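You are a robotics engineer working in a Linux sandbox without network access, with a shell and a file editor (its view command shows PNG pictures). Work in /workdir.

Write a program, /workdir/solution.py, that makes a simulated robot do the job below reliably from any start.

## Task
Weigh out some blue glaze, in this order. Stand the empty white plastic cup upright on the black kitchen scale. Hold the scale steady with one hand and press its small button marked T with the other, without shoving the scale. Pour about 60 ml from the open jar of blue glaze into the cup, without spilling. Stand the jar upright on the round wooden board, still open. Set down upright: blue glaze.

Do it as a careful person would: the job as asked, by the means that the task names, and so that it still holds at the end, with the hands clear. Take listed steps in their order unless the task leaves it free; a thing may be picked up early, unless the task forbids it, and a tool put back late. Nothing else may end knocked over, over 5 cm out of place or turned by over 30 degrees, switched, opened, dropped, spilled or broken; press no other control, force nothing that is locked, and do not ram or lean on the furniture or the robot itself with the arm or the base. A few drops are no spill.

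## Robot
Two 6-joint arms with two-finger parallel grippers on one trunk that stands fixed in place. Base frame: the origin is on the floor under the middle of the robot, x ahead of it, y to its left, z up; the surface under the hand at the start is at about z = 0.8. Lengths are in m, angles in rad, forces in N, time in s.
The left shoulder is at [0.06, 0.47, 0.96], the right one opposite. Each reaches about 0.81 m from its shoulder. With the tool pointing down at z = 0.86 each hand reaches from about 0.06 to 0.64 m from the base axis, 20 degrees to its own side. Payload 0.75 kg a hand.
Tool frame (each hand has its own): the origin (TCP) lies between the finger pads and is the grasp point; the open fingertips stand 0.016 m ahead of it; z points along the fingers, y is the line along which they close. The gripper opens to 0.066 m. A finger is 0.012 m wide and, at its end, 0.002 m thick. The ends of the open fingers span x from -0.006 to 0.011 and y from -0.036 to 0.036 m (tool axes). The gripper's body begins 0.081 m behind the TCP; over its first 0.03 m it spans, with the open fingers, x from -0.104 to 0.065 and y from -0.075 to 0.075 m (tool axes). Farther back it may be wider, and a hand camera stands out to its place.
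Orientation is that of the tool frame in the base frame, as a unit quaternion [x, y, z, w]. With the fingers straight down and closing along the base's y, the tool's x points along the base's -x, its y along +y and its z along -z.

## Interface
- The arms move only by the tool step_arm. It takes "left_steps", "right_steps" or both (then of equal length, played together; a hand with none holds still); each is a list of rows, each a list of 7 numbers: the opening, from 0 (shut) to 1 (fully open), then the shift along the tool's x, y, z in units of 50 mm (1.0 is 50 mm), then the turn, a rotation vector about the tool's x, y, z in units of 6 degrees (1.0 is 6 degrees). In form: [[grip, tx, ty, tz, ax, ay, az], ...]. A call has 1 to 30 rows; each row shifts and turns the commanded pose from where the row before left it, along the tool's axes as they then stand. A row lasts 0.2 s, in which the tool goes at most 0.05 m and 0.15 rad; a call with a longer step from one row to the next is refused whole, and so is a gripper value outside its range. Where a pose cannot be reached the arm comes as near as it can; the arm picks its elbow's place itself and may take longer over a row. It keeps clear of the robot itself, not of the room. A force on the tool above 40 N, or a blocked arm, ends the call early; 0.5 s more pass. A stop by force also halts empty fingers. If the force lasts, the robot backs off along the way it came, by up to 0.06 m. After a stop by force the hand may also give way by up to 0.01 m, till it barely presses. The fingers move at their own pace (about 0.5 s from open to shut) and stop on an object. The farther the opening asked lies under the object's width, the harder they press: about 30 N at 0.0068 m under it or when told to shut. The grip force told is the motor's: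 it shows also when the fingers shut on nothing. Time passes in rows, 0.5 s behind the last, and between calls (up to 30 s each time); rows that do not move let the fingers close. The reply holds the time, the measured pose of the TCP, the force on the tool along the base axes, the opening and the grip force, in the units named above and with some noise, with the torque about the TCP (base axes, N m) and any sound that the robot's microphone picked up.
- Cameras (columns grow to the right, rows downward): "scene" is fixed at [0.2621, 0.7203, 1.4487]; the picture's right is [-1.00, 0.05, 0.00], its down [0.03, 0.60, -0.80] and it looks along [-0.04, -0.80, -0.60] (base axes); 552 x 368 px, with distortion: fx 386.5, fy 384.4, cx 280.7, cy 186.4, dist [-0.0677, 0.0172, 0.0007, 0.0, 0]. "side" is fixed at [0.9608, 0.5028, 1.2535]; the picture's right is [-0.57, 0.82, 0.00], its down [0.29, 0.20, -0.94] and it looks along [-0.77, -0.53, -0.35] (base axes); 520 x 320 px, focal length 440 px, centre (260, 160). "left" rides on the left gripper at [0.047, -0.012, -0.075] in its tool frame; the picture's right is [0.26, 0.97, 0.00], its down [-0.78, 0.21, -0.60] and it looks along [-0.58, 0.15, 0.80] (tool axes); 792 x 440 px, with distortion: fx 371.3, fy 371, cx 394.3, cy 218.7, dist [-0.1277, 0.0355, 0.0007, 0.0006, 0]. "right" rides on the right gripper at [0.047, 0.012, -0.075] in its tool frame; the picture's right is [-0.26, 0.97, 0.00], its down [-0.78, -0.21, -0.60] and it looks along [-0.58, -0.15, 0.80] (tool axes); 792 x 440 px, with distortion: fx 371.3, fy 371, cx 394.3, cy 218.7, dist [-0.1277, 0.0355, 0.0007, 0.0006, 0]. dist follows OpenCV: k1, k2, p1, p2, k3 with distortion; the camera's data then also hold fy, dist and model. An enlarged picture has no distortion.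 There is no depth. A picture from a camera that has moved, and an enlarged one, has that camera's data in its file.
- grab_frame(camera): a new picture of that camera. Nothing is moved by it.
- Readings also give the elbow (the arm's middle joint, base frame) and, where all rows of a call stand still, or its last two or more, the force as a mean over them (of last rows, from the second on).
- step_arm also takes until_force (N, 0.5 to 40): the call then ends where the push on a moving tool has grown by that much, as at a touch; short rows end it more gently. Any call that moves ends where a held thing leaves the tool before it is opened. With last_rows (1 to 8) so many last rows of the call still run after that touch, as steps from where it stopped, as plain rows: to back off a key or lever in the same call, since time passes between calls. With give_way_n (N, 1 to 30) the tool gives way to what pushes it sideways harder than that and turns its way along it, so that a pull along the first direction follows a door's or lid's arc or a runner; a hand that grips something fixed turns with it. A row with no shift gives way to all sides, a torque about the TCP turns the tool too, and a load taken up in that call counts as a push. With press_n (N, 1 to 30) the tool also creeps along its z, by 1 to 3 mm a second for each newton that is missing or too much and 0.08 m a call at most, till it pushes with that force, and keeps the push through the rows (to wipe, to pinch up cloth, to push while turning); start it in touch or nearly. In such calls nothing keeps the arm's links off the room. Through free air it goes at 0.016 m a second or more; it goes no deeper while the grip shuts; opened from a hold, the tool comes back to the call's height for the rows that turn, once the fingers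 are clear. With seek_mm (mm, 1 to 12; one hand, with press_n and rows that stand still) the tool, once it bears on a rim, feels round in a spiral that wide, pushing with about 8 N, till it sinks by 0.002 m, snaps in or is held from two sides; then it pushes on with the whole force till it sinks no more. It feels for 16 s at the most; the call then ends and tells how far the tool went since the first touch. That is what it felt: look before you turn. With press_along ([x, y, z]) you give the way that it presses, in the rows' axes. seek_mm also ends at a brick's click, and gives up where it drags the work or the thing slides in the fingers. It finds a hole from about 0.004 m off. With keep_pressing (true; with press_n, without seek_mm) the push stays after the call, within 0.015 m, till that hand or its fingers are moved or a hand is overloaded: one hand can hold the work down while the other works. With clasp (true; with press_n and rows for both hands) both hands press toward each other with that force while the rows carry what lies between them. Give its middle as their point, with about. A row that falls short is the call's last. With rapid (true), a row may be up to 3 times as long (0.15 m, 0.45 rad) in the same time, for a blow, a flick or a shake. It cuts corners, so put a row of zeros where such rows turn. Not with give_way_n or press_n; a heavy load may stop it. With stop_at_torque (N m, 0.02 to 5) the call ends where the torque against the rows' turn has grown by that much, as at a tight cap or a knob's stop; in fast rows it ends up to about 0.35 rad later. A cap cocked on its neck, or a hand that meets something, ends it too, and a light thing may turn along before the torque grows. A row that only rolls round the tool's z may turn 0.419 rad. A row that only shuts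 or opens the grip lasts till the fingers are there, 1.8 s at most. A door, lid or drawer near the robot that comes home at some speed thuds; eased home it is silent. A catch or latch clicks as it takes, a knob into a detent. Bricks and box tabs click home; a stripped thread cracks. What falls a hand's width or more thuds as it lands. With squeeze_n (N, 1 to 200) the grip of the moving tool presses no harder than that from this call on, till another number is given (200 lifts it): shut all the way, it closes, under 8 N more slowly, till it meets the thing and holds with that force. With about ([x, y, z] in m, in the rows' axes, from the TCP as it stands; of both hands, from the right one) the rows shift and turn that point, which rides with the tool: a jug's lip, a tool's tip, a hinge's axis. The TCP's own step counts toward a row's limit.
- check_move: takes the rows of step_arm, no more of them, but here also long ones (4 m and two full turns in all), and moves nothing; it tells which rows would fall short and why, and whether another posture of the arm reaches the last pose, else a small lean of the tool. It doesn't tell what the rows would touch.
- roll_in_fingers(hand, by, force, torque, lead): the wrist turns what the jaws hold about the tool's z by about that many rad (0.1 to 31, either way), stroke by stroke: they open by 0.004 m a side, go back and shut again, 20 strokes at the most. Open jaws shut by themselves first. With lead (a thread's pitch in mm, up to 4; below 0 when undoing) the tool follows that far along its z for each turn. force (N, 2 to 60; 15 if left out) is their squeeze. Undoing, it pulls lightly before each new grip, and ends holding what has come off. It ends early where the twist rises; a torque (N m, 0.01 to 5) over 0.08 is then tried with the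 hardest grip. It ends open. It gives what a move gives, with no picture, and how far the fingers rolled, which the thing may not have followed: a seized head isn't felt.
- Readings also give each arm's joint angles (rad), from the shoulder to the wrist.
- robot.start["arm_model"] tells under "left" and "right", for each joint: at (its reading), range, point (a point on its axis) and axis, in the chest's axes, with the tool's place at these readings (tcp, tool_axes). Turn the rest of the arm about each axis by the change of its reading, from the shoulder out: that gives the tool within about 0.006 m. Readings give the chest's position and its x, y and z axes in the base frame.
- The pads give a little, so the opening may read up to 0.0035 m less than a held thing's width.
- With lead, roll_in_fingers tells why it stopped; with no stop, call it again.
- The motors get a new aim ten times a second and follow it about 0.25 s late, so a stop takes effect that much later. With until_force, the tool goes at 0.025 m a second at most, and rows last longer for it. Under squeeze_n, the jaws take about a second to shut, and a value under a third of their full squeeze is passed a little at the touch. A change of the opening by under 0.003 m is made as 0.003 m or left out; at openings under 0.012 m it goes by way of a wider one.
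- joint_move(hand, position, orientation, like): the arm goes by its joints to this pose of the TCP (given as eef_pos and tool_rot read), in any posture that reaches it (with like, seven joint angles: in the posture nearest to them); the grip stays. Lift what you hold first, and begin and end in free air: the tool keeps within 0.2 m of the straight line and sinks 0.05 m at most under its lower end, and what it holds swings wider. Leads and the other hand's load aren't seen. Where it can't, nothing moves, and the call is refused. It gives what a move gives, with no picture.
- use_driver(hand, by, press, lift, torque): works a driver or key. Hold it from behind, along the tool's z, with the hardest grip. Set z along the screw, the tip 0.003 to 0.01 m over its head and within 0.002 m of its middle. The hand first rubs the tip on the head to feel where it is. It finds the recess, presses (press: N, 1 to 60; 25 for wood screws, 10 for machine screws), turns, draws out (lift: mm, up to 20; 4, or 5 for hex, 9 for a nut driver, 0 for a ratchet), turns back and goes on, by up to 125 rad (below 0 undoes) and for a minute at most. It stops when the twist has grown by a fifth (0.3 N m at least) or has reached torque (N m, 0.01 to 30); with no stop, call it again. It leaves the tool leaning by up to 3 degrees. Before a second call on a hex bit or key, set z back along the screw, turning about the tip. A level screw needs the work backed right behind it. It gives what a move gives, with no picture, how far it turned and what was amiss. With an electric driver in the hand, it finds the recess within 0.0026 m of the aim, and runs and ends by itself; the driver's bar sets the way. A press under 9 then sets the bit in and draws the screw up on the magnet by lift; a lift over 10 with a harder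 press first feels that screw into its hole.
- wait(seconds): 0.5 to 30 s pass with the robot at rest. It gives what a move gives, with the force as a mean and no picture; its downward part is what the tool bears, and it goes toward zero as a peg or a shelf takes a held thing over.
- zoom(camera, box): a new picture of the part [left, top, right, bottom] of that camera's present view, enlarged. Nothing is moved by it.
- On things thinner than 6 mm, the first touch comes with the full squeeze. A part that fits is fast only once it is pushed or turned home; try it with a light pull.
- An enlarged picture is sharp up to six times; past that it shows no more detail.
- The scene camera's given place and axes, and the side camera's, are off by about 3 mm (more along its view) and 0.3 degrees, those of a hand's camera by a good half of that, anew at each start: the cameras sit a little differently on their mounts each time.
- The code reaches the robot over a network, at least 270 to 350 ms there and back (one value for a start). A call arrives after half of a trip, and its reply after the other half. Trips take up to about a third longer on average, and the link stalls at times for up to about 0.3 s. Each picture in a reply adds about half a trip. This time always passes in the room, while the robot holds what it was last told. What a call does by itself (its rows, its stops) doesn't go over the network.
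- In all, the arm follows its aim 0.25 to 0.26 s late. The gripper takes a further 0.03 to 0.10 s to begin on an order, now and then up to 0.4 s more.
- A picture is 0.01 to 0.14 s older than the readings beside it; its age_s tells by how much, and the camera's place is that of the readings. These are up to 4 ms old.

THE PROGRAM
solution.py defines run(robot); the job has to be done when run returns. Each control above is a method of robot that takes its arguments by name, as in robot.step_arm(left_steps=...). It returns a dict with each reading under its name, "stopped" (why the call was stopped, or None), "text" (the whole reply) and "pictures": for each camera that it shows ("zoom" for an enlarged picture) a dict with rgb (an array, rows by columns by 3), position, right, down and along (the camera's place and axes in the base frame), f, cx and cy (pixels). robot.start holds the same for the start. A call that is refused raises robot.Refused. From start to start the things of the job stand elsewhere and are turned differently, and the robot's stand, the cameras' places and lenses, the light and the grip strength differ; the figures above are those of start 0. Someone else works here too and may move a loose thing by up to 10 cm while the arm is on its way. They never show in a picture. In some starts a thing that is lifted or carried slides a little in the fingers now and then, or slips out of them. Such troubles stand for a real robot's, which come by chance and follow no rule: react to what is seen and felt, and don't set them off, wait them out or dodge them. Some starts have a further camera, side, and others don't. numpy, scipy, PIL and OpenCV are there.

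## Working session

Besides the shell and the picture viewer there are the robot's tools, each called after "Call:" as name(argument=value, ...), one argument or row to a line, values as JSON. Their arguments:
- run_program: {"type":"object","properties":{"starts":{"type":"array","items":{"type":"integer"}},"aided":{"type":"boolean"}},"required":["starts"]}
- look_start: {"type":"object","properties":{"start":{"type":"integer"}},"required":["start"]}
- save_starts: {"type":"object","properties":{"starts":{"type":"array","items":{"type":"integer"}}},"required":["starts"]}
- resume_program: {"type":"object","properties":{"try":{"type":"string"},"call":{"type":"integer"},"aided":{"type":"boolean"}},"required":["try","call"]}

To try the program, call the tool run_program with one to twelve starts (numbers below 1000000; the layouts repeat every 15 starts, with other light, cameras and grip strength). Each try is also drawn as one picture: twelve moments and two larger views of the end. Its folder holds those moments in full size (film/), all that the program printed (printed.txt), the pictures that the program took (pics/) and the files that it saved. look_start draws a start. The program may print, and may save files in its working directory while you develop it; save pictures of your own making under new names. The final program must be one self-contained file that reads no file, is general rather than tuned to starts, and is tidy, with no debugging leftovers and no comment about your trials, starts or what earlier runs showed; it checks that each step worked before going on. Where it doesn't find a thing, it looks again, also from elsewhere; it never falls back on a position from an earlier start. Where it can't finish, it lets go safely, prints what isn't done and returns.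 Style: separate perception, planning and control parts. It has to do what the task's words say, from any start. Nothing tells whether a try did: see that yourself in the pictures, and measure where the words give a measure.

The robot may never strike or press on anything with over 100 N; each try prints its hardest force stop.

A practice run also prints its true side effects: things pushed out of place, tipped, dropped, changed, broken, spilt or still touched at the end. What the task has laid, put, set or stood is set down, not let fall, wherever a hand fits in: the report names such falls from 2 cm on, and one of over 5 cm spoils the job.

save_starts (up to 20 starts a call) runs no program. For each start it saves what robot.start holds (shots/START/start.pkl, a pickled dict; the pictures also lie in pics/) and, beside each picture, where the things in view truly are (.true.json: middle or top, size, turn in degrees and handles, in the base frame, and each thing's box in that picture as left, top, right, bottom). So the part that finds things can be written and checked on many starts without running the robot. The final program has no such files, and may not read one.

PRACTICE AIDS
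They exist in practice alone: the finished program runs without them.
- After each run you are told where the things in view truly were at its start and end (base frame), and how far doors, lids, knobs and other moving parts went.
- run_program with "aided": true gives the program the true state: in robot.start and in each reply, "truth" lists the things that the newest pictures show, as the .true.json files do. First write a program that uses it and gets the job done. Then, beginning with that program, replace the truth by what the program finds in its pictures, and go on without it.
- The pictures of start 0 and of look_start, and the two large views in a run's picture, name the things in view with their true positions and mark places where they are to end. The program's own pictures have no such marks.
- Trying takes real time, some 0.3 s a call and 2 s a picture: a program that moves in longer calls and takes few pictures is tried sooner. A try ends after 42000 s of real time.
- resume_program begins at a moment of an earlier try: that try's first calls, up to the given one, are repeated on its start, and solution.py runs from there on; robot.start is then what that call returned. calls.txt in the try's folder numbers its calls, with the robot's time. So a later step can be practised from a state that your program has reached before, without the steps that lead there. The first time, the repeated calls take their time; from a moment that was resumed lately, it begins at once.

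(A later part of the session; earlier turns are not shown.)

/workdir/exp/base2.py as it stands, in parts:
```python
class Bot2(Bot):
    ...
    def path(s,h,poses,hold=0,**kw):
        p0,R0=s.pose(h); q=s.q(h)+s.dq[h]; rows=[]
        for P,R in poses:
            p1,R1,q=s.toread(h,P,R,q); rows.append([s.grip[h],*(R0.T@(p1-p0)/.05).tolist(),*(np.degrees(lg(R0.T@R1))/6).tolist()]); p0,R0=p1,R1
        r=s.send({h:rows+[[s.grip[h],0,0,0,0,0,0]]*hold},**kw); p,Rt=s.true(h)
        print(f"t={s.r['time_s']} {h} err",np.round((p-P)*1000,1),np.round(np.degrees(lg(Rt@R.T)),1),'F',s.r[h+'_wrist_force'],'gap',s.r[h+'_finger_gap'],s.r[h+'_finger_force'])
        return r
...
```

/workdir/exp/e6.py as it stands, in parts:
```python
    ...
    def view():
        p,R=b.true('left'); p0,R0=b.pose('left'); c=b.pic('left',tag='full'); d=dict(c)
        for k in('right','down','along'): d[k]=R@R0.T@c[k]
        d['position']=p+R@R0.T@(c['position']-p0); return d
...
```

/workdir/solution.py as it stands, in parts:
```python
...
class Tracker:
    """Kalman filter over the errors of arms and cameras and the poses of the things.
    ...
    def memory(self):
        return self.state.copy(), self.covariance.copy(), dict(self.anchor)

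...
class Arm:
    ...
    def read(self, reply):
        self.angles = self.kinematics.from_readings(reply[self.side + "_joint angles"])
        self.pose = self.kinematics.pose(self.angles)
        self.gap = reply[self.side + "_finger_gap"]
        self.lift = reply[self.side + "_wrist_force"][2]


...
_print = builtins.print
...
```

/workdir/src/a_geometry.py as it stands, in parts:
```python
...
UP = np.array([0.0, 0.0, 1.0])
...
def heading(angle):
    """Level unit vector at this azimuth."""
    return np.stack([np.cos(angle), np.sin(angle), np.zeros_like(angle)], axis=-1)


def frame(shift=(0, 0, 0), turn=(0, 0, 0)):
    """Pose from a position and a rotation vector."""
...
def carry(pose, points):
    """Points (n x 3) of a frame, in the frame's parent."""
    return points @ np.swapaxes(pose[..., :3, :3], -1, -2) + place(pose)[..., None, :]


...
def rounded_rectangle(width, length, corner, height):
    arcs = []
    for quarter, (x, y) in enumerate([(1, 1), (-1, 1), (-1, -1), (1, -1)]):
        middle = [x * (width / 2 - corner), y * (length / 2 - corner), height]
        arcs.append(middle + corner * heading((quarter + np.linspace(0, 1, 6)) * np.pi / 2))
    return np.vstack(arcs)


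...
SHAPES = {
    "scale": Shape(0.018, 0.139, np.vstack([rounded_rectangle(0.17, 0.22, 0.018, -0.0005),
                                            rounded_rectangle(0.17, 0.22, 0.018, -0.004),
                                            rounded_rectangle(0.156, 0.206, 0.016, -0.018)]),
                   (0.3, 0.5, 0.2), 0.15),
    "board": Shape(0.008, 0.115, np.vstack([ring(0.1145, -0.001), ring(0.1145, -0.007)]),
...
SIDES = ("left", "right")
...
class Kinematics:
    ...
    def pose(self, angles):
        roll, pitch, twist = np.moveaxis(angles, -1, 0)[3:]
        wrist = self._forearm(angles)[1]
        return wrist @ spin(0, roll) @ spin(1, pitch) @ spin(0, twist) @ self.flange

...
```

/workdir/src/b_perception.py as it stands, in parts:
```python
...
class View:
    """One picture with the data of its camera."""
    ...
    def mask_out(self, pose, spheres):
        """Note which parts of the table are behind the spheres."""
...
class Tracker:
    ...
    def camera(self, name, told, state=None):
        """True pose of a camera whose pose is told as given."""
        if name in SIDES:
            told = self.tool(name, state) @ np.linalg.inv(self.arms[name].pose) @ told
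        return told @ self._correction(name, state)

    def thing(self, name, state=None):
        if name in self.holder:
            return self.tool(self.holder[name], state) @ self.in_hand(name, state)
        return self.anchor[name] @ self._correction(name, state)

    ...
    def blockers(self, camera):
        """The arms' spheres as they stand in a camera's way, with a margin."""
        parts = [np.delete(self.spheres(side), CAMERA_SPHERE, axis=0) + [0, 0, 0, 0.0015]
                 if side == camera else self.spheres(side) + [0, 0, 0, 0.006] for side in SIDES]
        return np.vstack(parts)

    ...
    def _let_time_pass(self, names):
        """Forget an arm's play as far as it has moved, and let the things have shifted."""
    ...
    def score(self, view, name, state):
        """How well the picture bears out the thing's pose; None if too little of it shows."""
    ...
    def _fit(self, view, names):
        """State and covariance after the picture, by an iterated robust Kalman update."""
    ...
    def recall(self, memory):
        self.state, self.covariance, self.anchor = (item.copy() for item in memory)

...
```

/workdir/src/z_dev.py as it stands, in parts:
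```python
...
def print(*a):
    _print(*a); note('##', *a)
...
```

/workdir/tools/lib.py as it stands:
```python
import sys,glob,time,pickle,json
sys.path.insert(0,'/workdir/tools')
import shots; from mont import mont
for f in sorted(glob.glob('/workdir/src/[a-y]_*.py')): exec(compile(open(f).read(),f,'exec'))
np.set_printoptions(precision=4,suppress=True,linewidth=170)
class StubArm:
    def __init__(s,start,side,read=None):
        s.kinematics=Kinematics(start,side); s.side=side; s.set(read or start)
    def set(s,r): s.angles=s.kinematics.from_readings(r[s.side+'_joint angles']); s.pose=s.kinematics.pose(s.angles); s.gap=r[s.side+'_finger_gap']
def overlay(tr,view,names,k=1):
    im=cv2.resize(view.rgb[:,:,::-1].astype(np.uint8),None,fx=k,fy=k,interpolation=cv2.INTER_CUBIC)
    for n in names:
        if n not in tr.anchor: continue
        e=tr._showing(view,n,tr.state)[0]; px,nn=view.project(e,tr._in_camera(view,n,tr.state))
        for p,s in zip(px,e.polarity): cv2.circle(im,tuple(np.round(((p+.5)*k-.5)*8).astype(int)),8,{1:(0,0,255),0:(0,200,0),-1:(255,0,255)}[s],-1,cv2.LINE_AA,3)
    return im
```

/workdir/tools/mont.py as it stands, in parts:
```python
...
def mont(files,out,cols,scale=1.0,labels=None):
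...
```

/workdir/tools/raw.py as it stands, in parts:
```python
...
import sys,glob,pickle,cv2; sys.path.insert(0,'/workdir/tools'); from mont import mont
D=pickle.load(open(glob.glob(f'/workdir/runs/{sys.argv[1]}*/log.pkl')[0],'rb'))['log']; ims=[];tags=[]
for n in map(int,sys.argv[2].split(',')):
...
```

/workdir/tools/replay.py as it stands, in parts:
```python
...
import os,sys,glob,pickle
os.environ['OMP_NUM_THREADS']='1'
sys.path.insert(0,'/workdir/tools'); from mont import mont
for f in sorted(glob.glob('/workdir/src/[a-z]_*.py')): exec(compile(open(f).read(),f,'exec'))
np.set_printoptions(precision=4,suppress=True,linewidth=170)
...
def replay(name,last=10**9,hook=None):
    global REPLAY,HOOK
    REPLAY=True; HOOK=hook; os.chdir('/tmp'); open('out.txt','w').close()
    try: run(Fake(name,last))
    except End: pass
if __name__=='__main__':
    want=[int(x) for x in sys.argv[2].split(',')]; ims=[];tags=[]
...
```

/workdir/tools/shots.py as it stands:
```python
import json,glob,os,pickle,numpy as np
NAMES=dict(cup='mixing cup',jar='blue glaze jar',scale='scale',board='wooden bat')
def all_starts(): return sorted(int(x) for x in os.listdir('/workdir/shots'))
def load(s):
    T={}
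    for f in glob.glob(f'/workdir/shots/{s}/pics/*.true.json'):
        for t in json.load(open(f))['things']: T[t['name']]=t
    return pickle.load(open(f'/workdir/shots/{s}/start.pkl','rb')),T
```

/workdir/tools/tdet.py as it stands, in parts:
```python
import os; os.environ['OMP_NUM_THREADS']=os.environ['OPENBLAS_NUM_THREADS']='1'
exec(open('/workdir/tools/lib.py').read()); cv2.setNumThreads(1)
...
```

View /workdir/view/a.png

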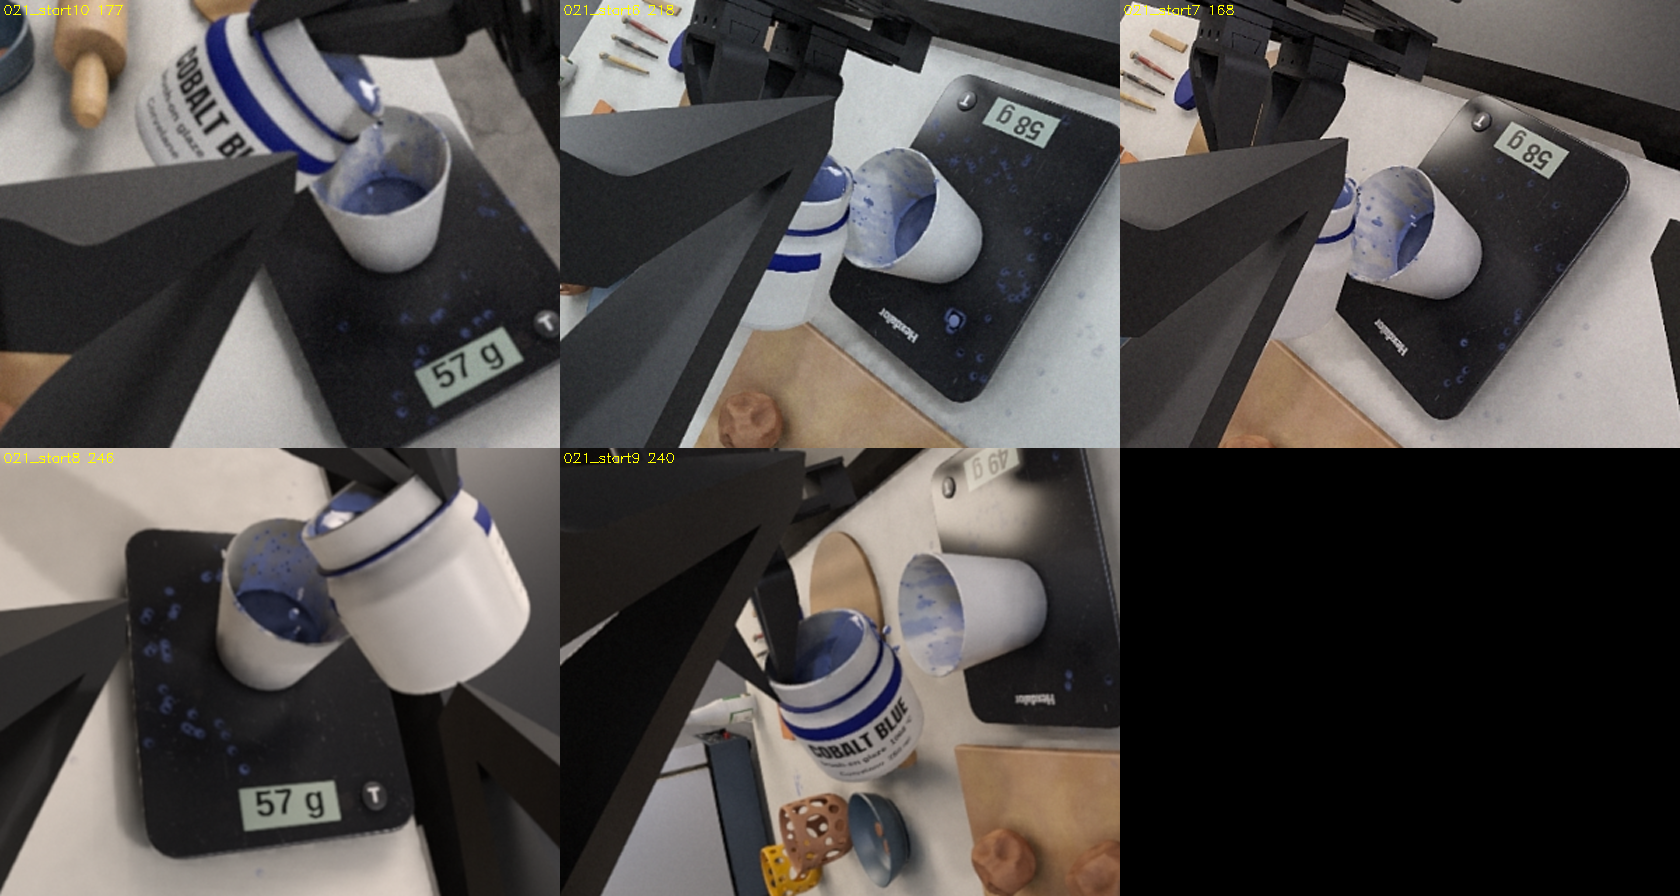

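```bash
cd /workdir; awk '{print} /survey ====/{exit}' runs/021_start8/out.txt | grep -vE "viewpoint|grip" | cut -c1-125; sed -n '/^## Setback/,/place_cup ===/p' runs/021_start9/out.txt | grep -E "observe|guess|move" | cut -c1-120 | tail -n +5; grep -E "tilt" runs/021_start8/out.txt | grep -oE "^\[[0-9]+|observe \w+|(cup|jar)!? [0-9.]+\([^)]*\) tilt \S+" | paste -sd' ' | fold -w 2000
```

```text
[1 t=0.0] guesses scene scale (306 -12 818) (306 -12 818) (282 12 818) (250 -12 818) (282 12 818) (274 -28 818) (274 -28 818)
[2 t=0.0] observe sceneZ scale! 0.34(13 -5 -0)
[3 t=0.0] observe sceneZ scale! 0.23(14 -5 -0)
[4 t=0.0] observe sceneZ scale! 0.29(-8 20 0)
[5 t=0.0] guesses side scale (298 -12 818) (298 -12 818) (274 -44 818) cpu 5.0
[6 t=0.0] observe sideZ scale! 0.11(10 -1 0)
[7 t=0.0] observe sideZ scale! 0.13(10 -6 0)
[8 t=0.0] observe sideZ scale! 0.14(-21 -44 -0)
[9 t=0.0] guesses scene board (330 -412 808) (586 -68 808) (274 -12 808)
[10 t=0.0] observe sceneZ board 0.72(5 -1 0)
[11 t=0.0] guesses scene cup (330 205 875) (300 140 875) (305 -326 883) cpu 2.0
[12 t=0.0] observe sceneZ cup 0.73(2 -1 -1)
[13 t=0.0] guesses scene jar (410 -200 883) (390 -215 883) cpu 2.7
[14 t=0.0] observe sceneZ jar 0.68(7 1 0)
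[15 t=0.0] guesses scene scale (306 -4 818) (258 -4 818) (306 -4 818) (282 20 818) (258 -4 818) (282 20 818) (282 -28 818) (2
[16 t=0.0] observe sceneZ scale! 0.30(16 -0 -0)
[17 t=0.0] observe sceneZ scale! 0.29(-34 1 -0)
[18 t=0.0] observe sceneZ scale! 0.23(17 1 -0)
[19 t=0.0] guesses side scale (298 -12 818) (298 -12 818) (274 12 818) (250 -20 818) (274 -44 818) cpu 4.9
[20 t=0.0] observe sideZ scale! 0.12(10 0 0)
[21 t=0.0] observe sideZ scale! 0.14(4 -10 0)
[22 t=0.0] observe sideZ scale! 0.18(-21 8 0)
[23 t=42.0] move left (240 360 1080) lean 0 err (-1 1 2) q (-31 -28 113 -1 95 3)
[25 t=51.0] move right (393 -437 1129) lean 37 err (-1 -1 -1) q (-7 -25 109 24 66 139)
[27 t=52.0] guesses right scale (322 -36 818) (298 -44 818) (322 -76 818) (322 -36 818) (170 148 818) cpu 4.7
[28 t=52.0] observe rightZ scale! 0.41(39 -19 -0)
[29 t=52.0] observe rightZ scale! 0.26(9 -25 -0)
[30 t=52.0] observe rightZ scale! 0.23(34 -68 0)
[31 t=61.9] move right (502 -396 1103) lean 25 err (1 4 -3) q (-1 16 65 25 96 129)
[32 t=61.9] guesses right scale (306 -36 818) (306 -36 818) (314 44 818) cpu 3.6
[33 t=61.9] observe rightZ scale! 0.35(20 -28 0)
[34 t=61.9] observe rightZ scale! 0.30(16 -35 0)
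[35 t=61.9] observe rightZ scale! 0.29(29 45 0)
[36 t=72.7] move right (370 -92 1129) lean 29 err (-0 1 4) q (41 19 56 26 93 92)
[37 t=72.7] guesses right scale (314 -12 818) (298 -28 818) (314 -12 818) (282 -28 818) (298 -28 818) (282 -28 818) (258 -300
[38 t=72.7] observe rightZ scale 0.75(22 -1 -0)
[39 t=83.4] move right (240 -360 1080) lean 0 err (-1 -3 3) q (34 -28 114 -2 94 -4)
[40 t=89.2] move left (321 25 1105) lean 45 err (-4 -3 -4) q (-46 16 72 -41 73 -98)
[42 t=90.2] observe left cup! 0.25(5 1 -0) jar 0.63(7 1 0) scale! 0.10(22 -1 -0) cpu 1.5
[43 t=90.2] observe sceneZ scale! 0.19(22 -1 -0)
[44 t=90.2] observe sideZ scale! 0.07(22 -1 -0)
[45 t=90.2] observe left cup 0.79(5 1 -0) jar 0.69(6 -1 1) scale 0.74(5 1 -0)
[46 t=97.6] move left (250 125 1074) lean 48 err (-2 -0 1) q (-56 -20 120 -21 34 -136)
[47 t=97.6] observe left cup 0.86(2 1 -0) scale 0.87(4 -1 -0)
[49 t=109.5] move left (219 50 1006) lean 25 err (0 -1 -1) q (-78 32 58 19 108 15)
[50 t=109.5] observe left jar 0.47(6 -1 1) scale 0.87(2 -1 -0)
[51 t=115.2] move left (238 172 1039) lean 52 err (-1 0 1) q (-84 -19 129 58 54 50)
[52 t=115.2] observe left cup 0.80(-0 2 -0) scale 0.75(2 -1 -0)
[53 t=122.3] move left (181 66 981) lean 70 err (2 1 -2) q (-82 -5 141 142 30 71)
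[54 t=122.3] observe left jar 0.44(6 -2 1) scale 0.87(2 -1 -1)
[56 t=136.4] move left (240 360 1080) lean 0 err (-0 1 1) q (-32 -28 113 0 95 3)
[57 t=139.9] move right (267 -131 1083) lean 33 err (-0 1 -1) q (45 -1 95 28 76 43)
[58 t=139.9] observe right cup 0.58(-0 1 -0) jar 0.57(4 -2 1) scale 0.84(2 -1 -1)
[59 t=145.7] move right (267 -20 1027) lean 43 err (-2 1 -1) q (64 3 104 12 30 139)
[60 t=145.7] observe right jar 0.69(4 -3 1) scale 0.81(2 -1 -1)
[61 t=148.7] move right (324 22 1105) lean 31 err (-1 1 -1) q (58 24 54 14 73 147)
[62 t=148.7] observe right cup 0.85(1 2 -0) jar 0.65(3 -2 1) scale 0.73(2 -1 -1)
[63 t=153.2] move right (351 -182 1043) lean 70 err (-0 0 -0) q (23 -6 128 82 52 85)
[64 t=153.2] observe right cup 0.57(0 2 -0) scale! 0.10(2 -1 -1)
[65 t=153.2] observe sceneZ scale! -0.10(2 -1 -1)
[66 t=153.2] observe sideZ scale! -0.05(2 -1 -1)
[67 t=153.2] observe right cup 0.53(0 2 -0) scale! 0.12(2 -1 -1)
[68 t=153.2] observe sceneZ scale! -0.10(2 -1 -1)
[69 t=153.2] observe sideZ scale! -0.05(2 -1 -1)
[70 t=153.2] observe right cup 0.57(0 2 -0) scale! 0.11(2 -0 -1)
[71 t=153.2] guesses scene scale (304 -10 818) (248 -10 818) (304 -10 818) (248 -10 818) (272 -26 818) (280 -50 818) (280 -50
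[72 t=153.2] observe sceneZ scale! 0.35(8 -3 0)
[73 t=153.2] observe sceneZ scale! 0.30(-39 -2 -0)
[74 t=153.2] observe sceneZ scale! 0.19(14 -2 -0)
[75 t=153.2] guesses side scale (304 -10 818) (304 -10 818) (248 -18 818) cpu 1.9
[76 t=153.2] observe sideZ scale! 0.24(14 -9 0)
[77 t=153.2] observe sideZ scale! 0.16(13 0 0)
[78 t=153.2] observe sideZ scale! 0.19(-36 -1 -0)
[79 t=172.5] move right (284 -60 1129) lean 29 err (0 0 1) q (54 10 69 20 82 106)
[80 t=172.5] guesses right scale (296 -10 818) (296 -50 818) (296 -10 818) (296 -50 818) (280 14 818) (272 -26 818) (272 -26 
[81 t=172.5] observe rightZ scale 0.76(4 -1 -0)
[83 t=184.5] move right (218 -66 1008) lean 25 err (-0 1 -1) q (78 28 64 -22 104 -10)
[84 t=184.5] observe right cup! 0.30(1 2 -0) jar 0.74(3 -2 1) scale 0.83(1 -1 -0)
[84 t=184.5] survey =========== (0.7 -0.7 0.5 -0.6 -0.0 0.9) (-2.0 -0.6 0.3 3.9 2.1 -5.7) cpu 63.9
[99 t=220.9] guesses scene scale (360 39 818) (344 47 818) (344 47 818) (360 39 818) (312 71 818) (312 71 818) (240 95 8
[100 t=220.9] observe sceneZ scale! 0.38(-3 -1 0)
[101 t=220.9] observe sceneZ scale! 0.34(-3 1 0)
[102 t=220.9] observe sceneZ scale! 0.18(5 2 0)
[103 t=220.9] guesses side scale  cpu 1.8
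[104 t=237.6] move right (382 -72 1103) lean 25 err (-2 2 -2) q (58 20 59 -18 83 -103)
[105 t=237.6] guesses right scale (336 47 818) (336 47 818) (360 71 818) (272 47 818) (248 79 818) (360 71 818) (272 47 
[106 t=237.6] observe rightZ scale 0.74(-3 -2 0)
[107 t=242.5] move left (359 88 918) lean 6 err (-1 0 0) q (-54 26 82 3 67 -51)
[108 t=242.5] observe right cup 0.89(-1 -3 5) tilt 0/0 scale 0.77(-2 -1 0)
[109 t=242.5] observe right cup 0.89(-1 -3 7) tilt 0/0 scale 0.78(-2 -1 -0)
[114 t=249.8] observe right cup 0.93(-1 -4 7) tilt 0/0 scale 0.78(-2 -1 -0)
[118 t=256.9] observe left cup 0.85(-3 0 -0)
[119 t=256.9] observe sceneZ scale! 0.38(-2 -1 -0)
[120 t=256.9] observe sideZ scale! -0.09(-2 -1 -0)
[121 t=256.9] observe left cup 0.89(-4 1 -0)
[122 t=256.9] observe right cup 0.81(-2 0 -0) scale 0.79(-3 0 -0)
[123 t=256.9] observe sceneZ cup 0.83(-3 -1 -0)
[103 observe sceneZ cup 0.74(-1 -0 -1) tilt 0/1 [108 observe sceneZ cup 0.91(2 -1 1) tilt 1/1 [192 observe sceneZ [193 observe sideZ jar 0.52(-2 -2 1) tilt 3/6 [203 observe left jar 0.75(1 2 3) tilt 1/5 [204 observe left jar 0.85(-0 2 3) tilt 2/5 [206 observe left jar 0.82(1 2 3) tilt 24/26 [207 observe left jar 0.83(1 2 3) tilt 25/26 [210 observe left jar 0.82(1 3 4) tilt 28/29 [213 observe left jar 0.80(1 2 3) tilt 31/32 [216 observe left jar 0.78(1 3 3) tilt 34/35 [219 observe left jar 0.77(1 2 3) tilt 37/38 [222 observe left jar 0.73(1 3 2) tilt 40/41 [225 observe left jar 0.70(1 3 2) tilt 43/44 [228 observe left jar 0.68(1 2 3) tilt 46/47 [231 observe left jar 0.70(1 1 2) tilt 49/50 [234 observe left jar 0.62(1 2 2) tilt 52/53 [238 observe left jar 0.69(1 2 2) tilt 56/56 [242 observe left jar 0.76(1 2 2) tilt 59/60 [246 observe left jar 0.69(0 2 2) tilt 62/63 [256 observe sceneZ jar 0.41(-4 -1 3) tilt 2/6
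```

```bash
cd /workdir; python3 tools/replay.py 021_start8 64,65,66,193,204,256 3 .8 >/dev/null; cp view/a.png view/b.png; python3 tools/replay.py 021_start9 90,91 2 1 > /dev/null
```

```text
(no output)
```

View /workdir/view/b.png

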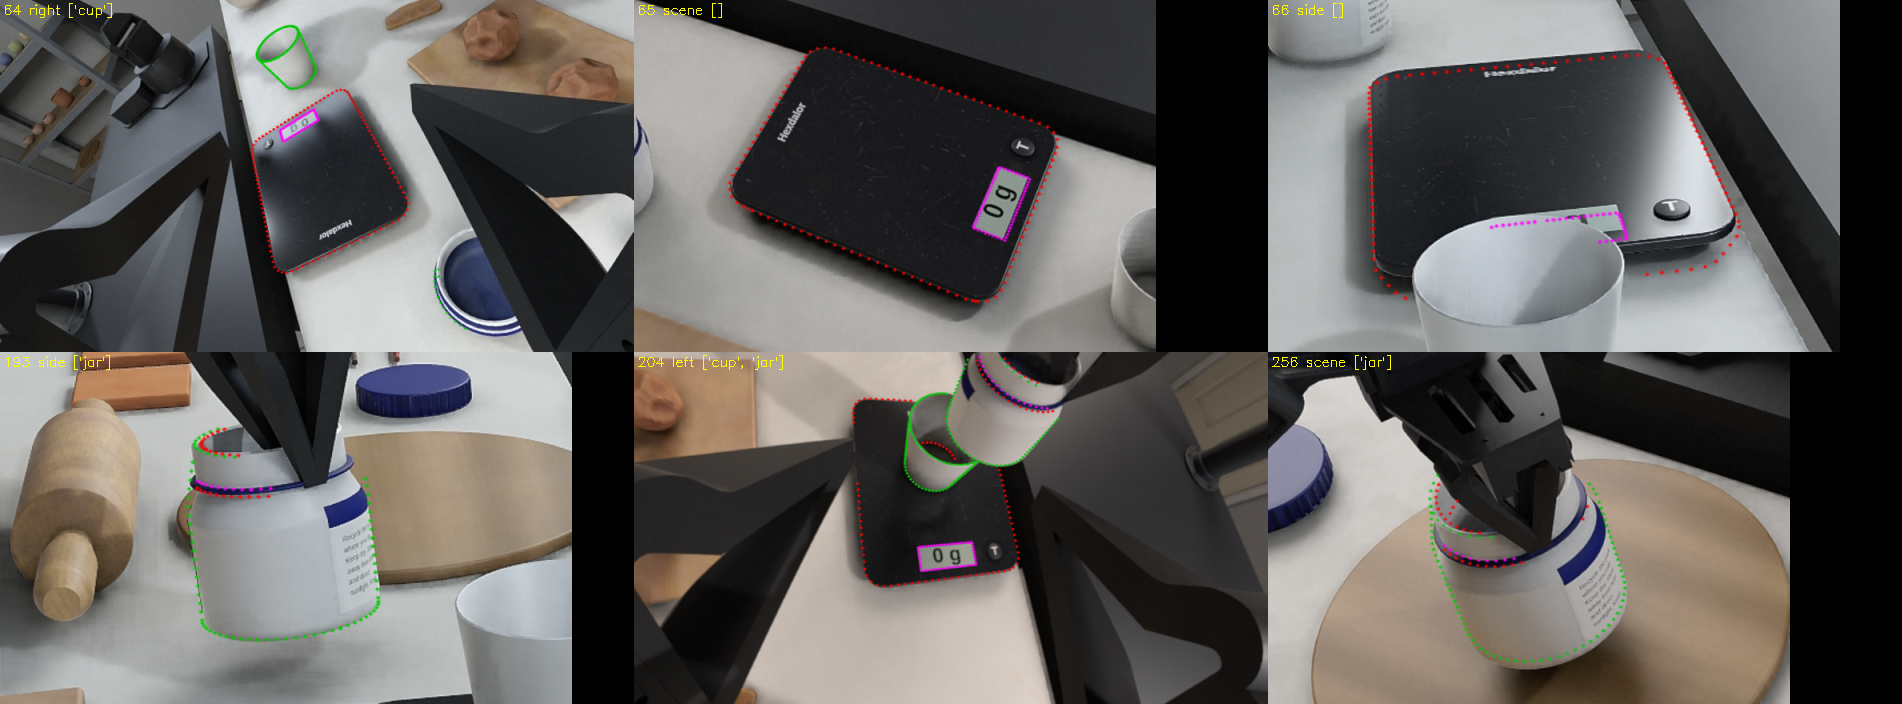

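View /workdir/view/a.png

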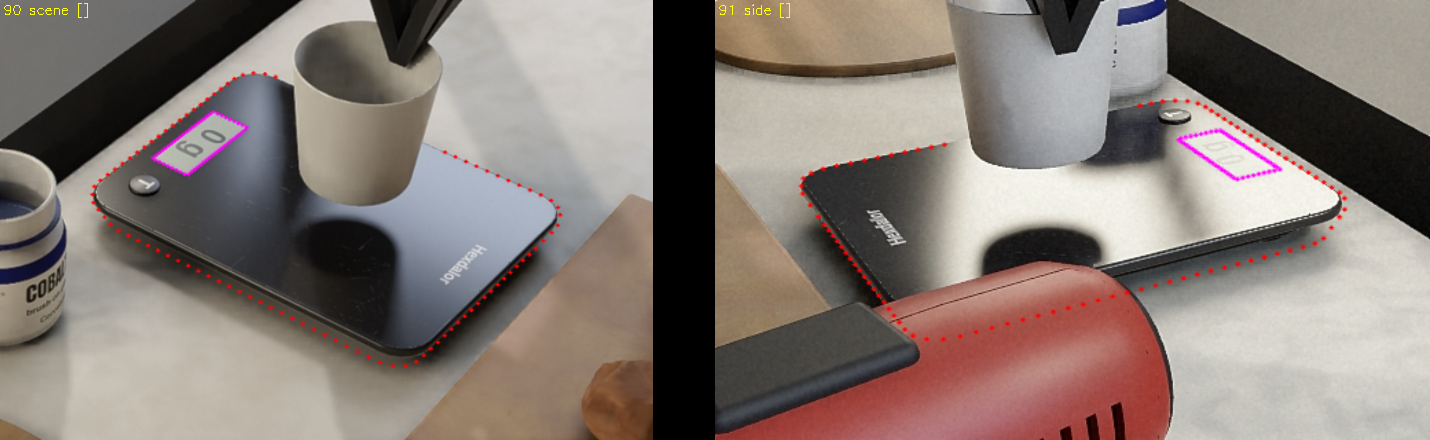

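```bash
cd /workdir; cat > tools/mkset.py <<'E'
"""mkset.py RUN: replay a run with its own solution.py and keep the tracker's prior at each observe"""
import os,sys,glob,pickle,copy
os.environ['OMP_NUM_THREADS']=os.environ['OPENBLAS_NUM_THREADS']='1'
d=glob.glob(f'/workdir/runs/{sys.argv[1]}*')[0]
src=open('/workdir/tools/replay.py').read().split("if __name__")[0].replace("sorted(glob.glob('/workdir/src/[a-z]_*.py'))","[d+'/solution.py']").replace("os.chdir('/tmp')","os.makedirs('/tmp/w'+name,exist_ok=True); os.chdir('/tmp/w'+name)")
exec(src); cv2.setNumThreads(1); out=[]; f=Tracker.observe
def g(tr,view,names,*a):
    rec=dict(n=SPY.n,camera=view.camera,names=list(names),search=bool(a),memory=tr.memory(),holder=dict(tr.holder),last=dict(tr.last_looked),arms={h:(x.angles,x.gap) for h,x in tr.arms.items()},truth=copy.deepcopy(_T))
    r=f(tr,view,names,*a); rec['ok']=list(r); out.append(rec); return r
Tracker.observe=g
replay(sys.argv[1]); pickle.dump(out,open(d+'/set.pkl','wb')); _print(d,len(out),SPY.n)
E
time (ls runs | grep -E "^(018|021)" | xargs -P2 -n1 python3 tools/mkset.py | grep runs)
```

```text
/workdir/runs/018_start0 93 221
/workdir/runs/018_start1 104 237
/workdir/runs/018_start3 88 201
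/workdir/runs/018_start4 90 196
/workdir/runs/018_start5 84 196
/workdir/runs/021_start10 94 207
/workdir/runs/021_start7 88 199
/workdir/runs/021_start6 119 247
/workdir/runs/021_start8 138 272
/workdir/runs/021_start9 134 268
real	4m27.003s
user	8m8.418s
sys	0m19.650s
```

```bash
cd /workdir; python3 - <<'E'
import sys,glob,pickle,cv2; sys.path.insert(0,'/workdir/tools'); from mont import mont
ims=[]
for r,n,box in(('021_start8',66,(300,180,520,320)),('021_start9',91,(300,90,520,230)),('021_start9',90,(180,200,400,340)),('021_start8',53,None)):
    D=pickle.load(open(f'runs/{r}/log.pkl','rb'))['log']
    while not D[n-1][2].get('pictures'): n+=1
    i=cv2.imdecode(list(D[n-1][2]['pictures'].values())[0]['rgb'],1)[:,:,::-1]
    if box: i=i[box[1]:box[3],box[0]:box[2]]
    i=(255*(i/255.)**.55).astype('uint8'); ims.append(cv2.resize(i,(770,490),interpolation=cv2.INTER_CUBIC))
mont(ims,'/workdir/view/a.png',2,1,list('abcd'))
E
```

```text
(no output)
```

View /workdir/view/a.png

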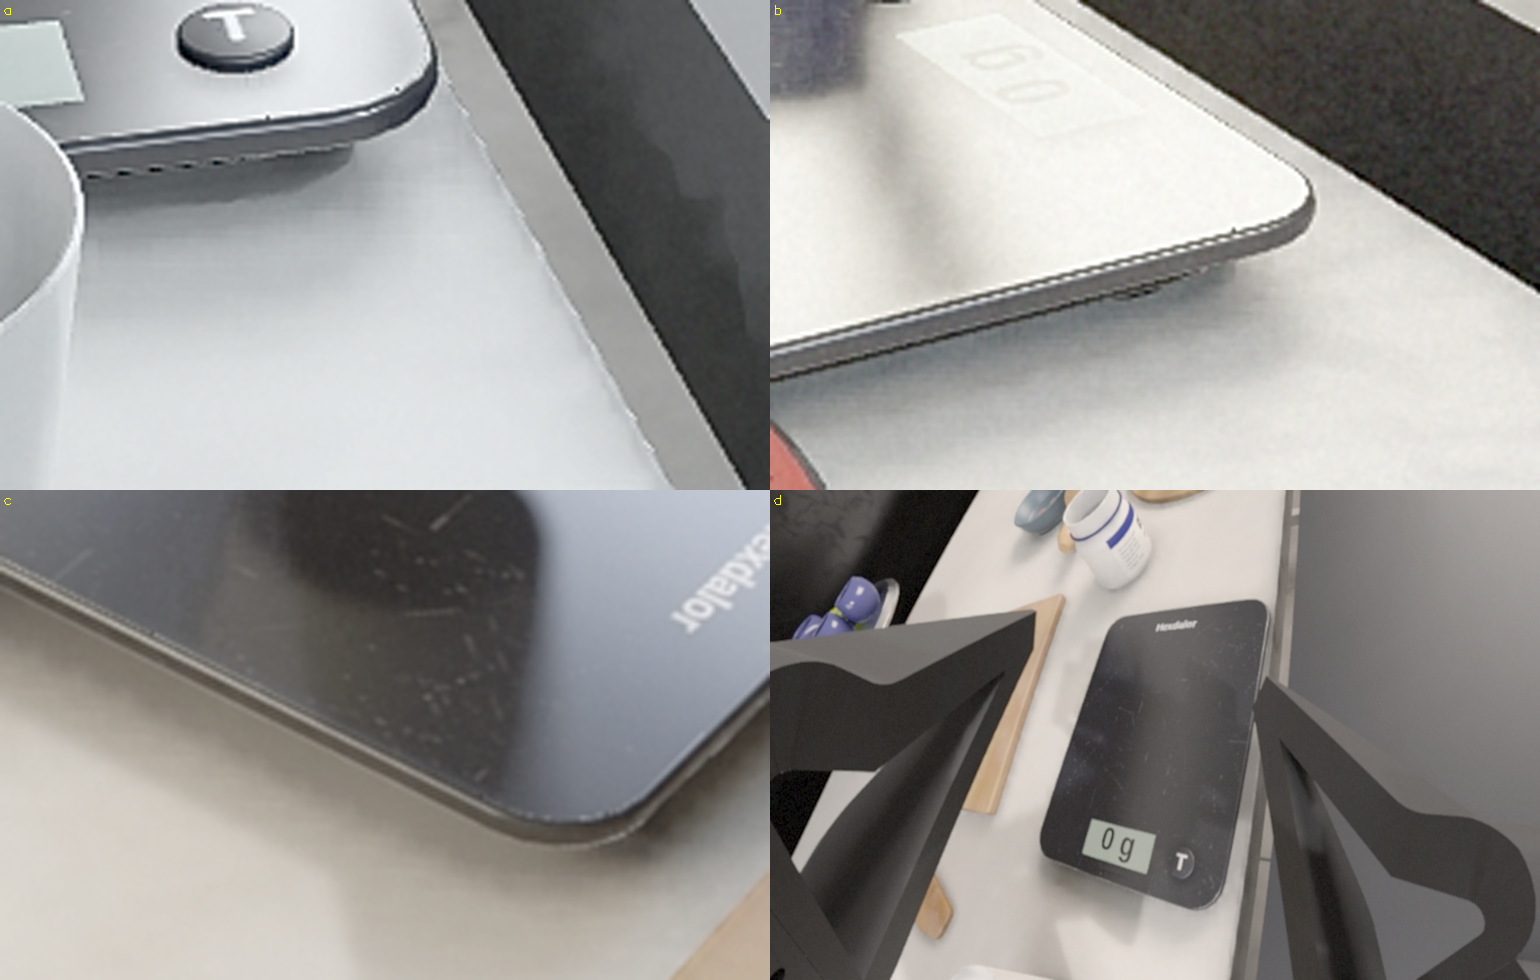

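```bash
cd /workdir; cat > tools/evalset.py <<'E'
import os; os.environ['OMP_NUM_THREADS']=os.environ['OPENBLAS_NUM_THREADS']='1'
exec(open('/workdir/tools/lib.py').read()); cv2.setNumThreads(1)
from multiprocessing import Pool
def cases(d,name,held=False):
    D=pickle.load(open(d+'/log.pkl','rb')); S=pickle.load(open(d+'/set.pkl','rb')); arms={h:StubArm(D['start'],h) for h in SIDES}
    tr=Tracker(arms,[c for c in D['start']['pictures'] if c not in SIDES]); seen=[]
    for r in S:
        if name not in r['names'] or r['search'] or (name in r['holder'])!=held: continue
        key=(r['camera'],np.r_[r['arms']['left'][0],r['arms']['right'][0]]); pic=list(D['log'][r['n']-1][2]['pictures'].values())[0]
        key=(r['camera']+str('dist' in pic),key[1])
        if any(k==key[0] and np.abs(q-key[1]).max()<.25 for k,q in seen): continue
        for h in SIDES: arms[h].angles,arms[h].gap=r['arms'][h]; arms[h].pose=arms[h].kinematics.pose(arms[h].angles)
        tr.recall(r['memory']); tr.holder=dict(r['holder']); tr.last_looked=dict(r['last'])
        t=r['truth'].get(shots.NAMES[name])
        if t is None or np.linalg.norm(carry(tr.thing(name),-UP[None]*SHAPES[name].height/2)[0]-t['centre'])>.015: continue
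        seen.append(key); v=View(r['camera'],dict(pic,rgb=cv2.imdecode(pic['rgb'],1))); tr._let_time_pass([name]); v.mask_out(tr.camera(v.camera,v.pose),tr.blockers(v.camera))
        yield tr,v,r
def fitscore(tr,v,name):
    s0=tr.score(v,name,tr.state)
    if s0 is None: return np.nan
    return max(s0,tr.score(v,name,tr._fit(v,[name])[0]) or 0)
def runs(): return sorted(os.path.dirname(f) for f in glob.glob('/workdir/runs/*/set.pkl'))
E
cat > /tmp/t19.py <<'E'
exec(open('/workdir/tools/evalset.py').read())
S0=SHAPES['scale']; E0=edges_of
def variant(k):
    global edges_of
    th,near,far,faint=k
    SHAPES['scale']=S0._replace(hull=np.vstack([rounded_rectangle(.17,.22,.018,-.0005),rounded_rectangle(.17,.22,.018,-th)]) if th else S0.hull,faintest=faint)
    def e(name,eye):
        E=E0(name,eye)
        if name=='scale':
            out=E.polarity>0; low=E.points[:,2]<-.002; E.polarity[out&low]=near; E.polarity[out&~low]=far
        return E
    edges_of=e
V=[(0,1,1,.15),(.004,1,1,.15),(.005,1,1,.15),(.005,1,1,.08),(.005,0,1,.08),(.005,0,0,.08)]
def one(d):
    out=[]; rng=np.random.default_rng(0)
    for tr,v,r in cases(d,'scale'):
        m=tr.memory(); a=rng.integers(8)*np.pi/4; sh=frame(heading(a)*rng.uniform(.02,.07)); row=[]
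        for k in V:
            variant(k); v._slopes={}; tr.recall(m); g=fitscore(tr,v,'scale'); tr.anchor['scale']=tr.anchor['scale']@sh; row.append((g,fitscore(tr,v,'scale')))
        out.append((d[-11:],r['n'],r['camera'],row))
    return out
R=sum(Pool(2).map(one,runs()),[]); pickle.dump(R,open('/tmp/t19.pkl','wb'))
for cams in(('scene',),('side',),SIDES):
    A=np.array([r[3] for r in R if r[2] in cams]); print(cams,len(A))
    for i,k in enumerate(V): print('  ',k,'true',np.nanpercentile(A[:,i,0],[0,5,15,30,50]).round(2),'false',np.nanpercentile(A[:,i,1],[50,90,98,100]).round(2))
E
time python3 /tmp/t19.py
```

```text
('scene',) 64
   (0, 1, 1, 0.15) true [-0.03  0.11  0.22  0.37  0.55] false [0.06 0.17 0.29 0.33]
   (0.004, 1, 1, 0.15) true [0.28 0.32 0.39 0.52 0.69] false [0.07 0.19 0.3  0.33]
   (0.005, 1, 1, 0.15) true [0.14 0.27 0.35 0.52 0.62] false [0.07 0.19 0.3  0.32]
   (0.005, 1, 1, 0.08) true [0.2  0.33 0.47 0.59 0.67] false [0.09 0.24 0.33 0.47]
   (0.005, 0, 1, 0.08) true [0.34 0.45 0.51 0.68 0.75] false [0.11 0.25 0.32 0.46]
   (0.005, 0, 0, 0.08) true [0.47 0.51 0.74 0.79 0.84] false [0.12 0.24 0.41 0.46]
('side',) 27
   (0, 1, 1, 0.15) true [0.12 0.13 0.15 0.28 0.36] false [0.14 0.37 0.46 0.5 ]
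   (0.004, 1, 1, 0.15) true [0.1  0.13 0.15 0.27 0.37] false [0.13 0.35 0.5  0.55]
   (0.005, 1, 1, 0.15) true [0.11 0.14 0.16 0.22 0.31] false [0.15 0.33 0.48 0.5 ]
   (0.005, 1, 1, 0.08) true [0.13 0.14 0.15 0.21 0.32] false [0.18 0.35 0.54 0.58]
   (0.005, 0, 1, 0.08) true [0.17 0.24 0.27 0.29 0.45] false [0.21 0.41 0.53 0.55]
   (0.005, 0, 0, 0.08) true [0.37 0.42 0.48 0.69 0.72] false [0.28 0.68 0.78 0.78]
('left', 'right') 262
   (0, 1, 1, 0.15) true [0.25 0.41 0.64 0.76 0.82] false [0.11 0.49 0.86 0.9 ]
   (0.004, 1, 1, 0.15) true [0.19 0.47 0.65 0.76 0.82] false [0.11 0.5  0.85 0.9 ]
   (0.005, 1, 1, 0.15) true [0.24 0.48 0.65 0.76 0.83] false [0.11 0.57 0.86 0.9 ]
   (0.005, 1, 1, 0.08) true [0.23 0.56 0.67 0.83 0.87] false [0.13 0.6  0.9  0.94]
   (0.005, 0, 1, 0.08) true [0.23 0.58 0.68 0.83 0.88] false [0.13 0.6  0.91 0.94]
   (0.005, 0, 0, 0.08) true [0.6  0.72 0.84 0.87 0.89] false [0.15 0.61 0.9  0.94]
real	4m45.733s
user	7m13.656s
sys	0m20.670s
```

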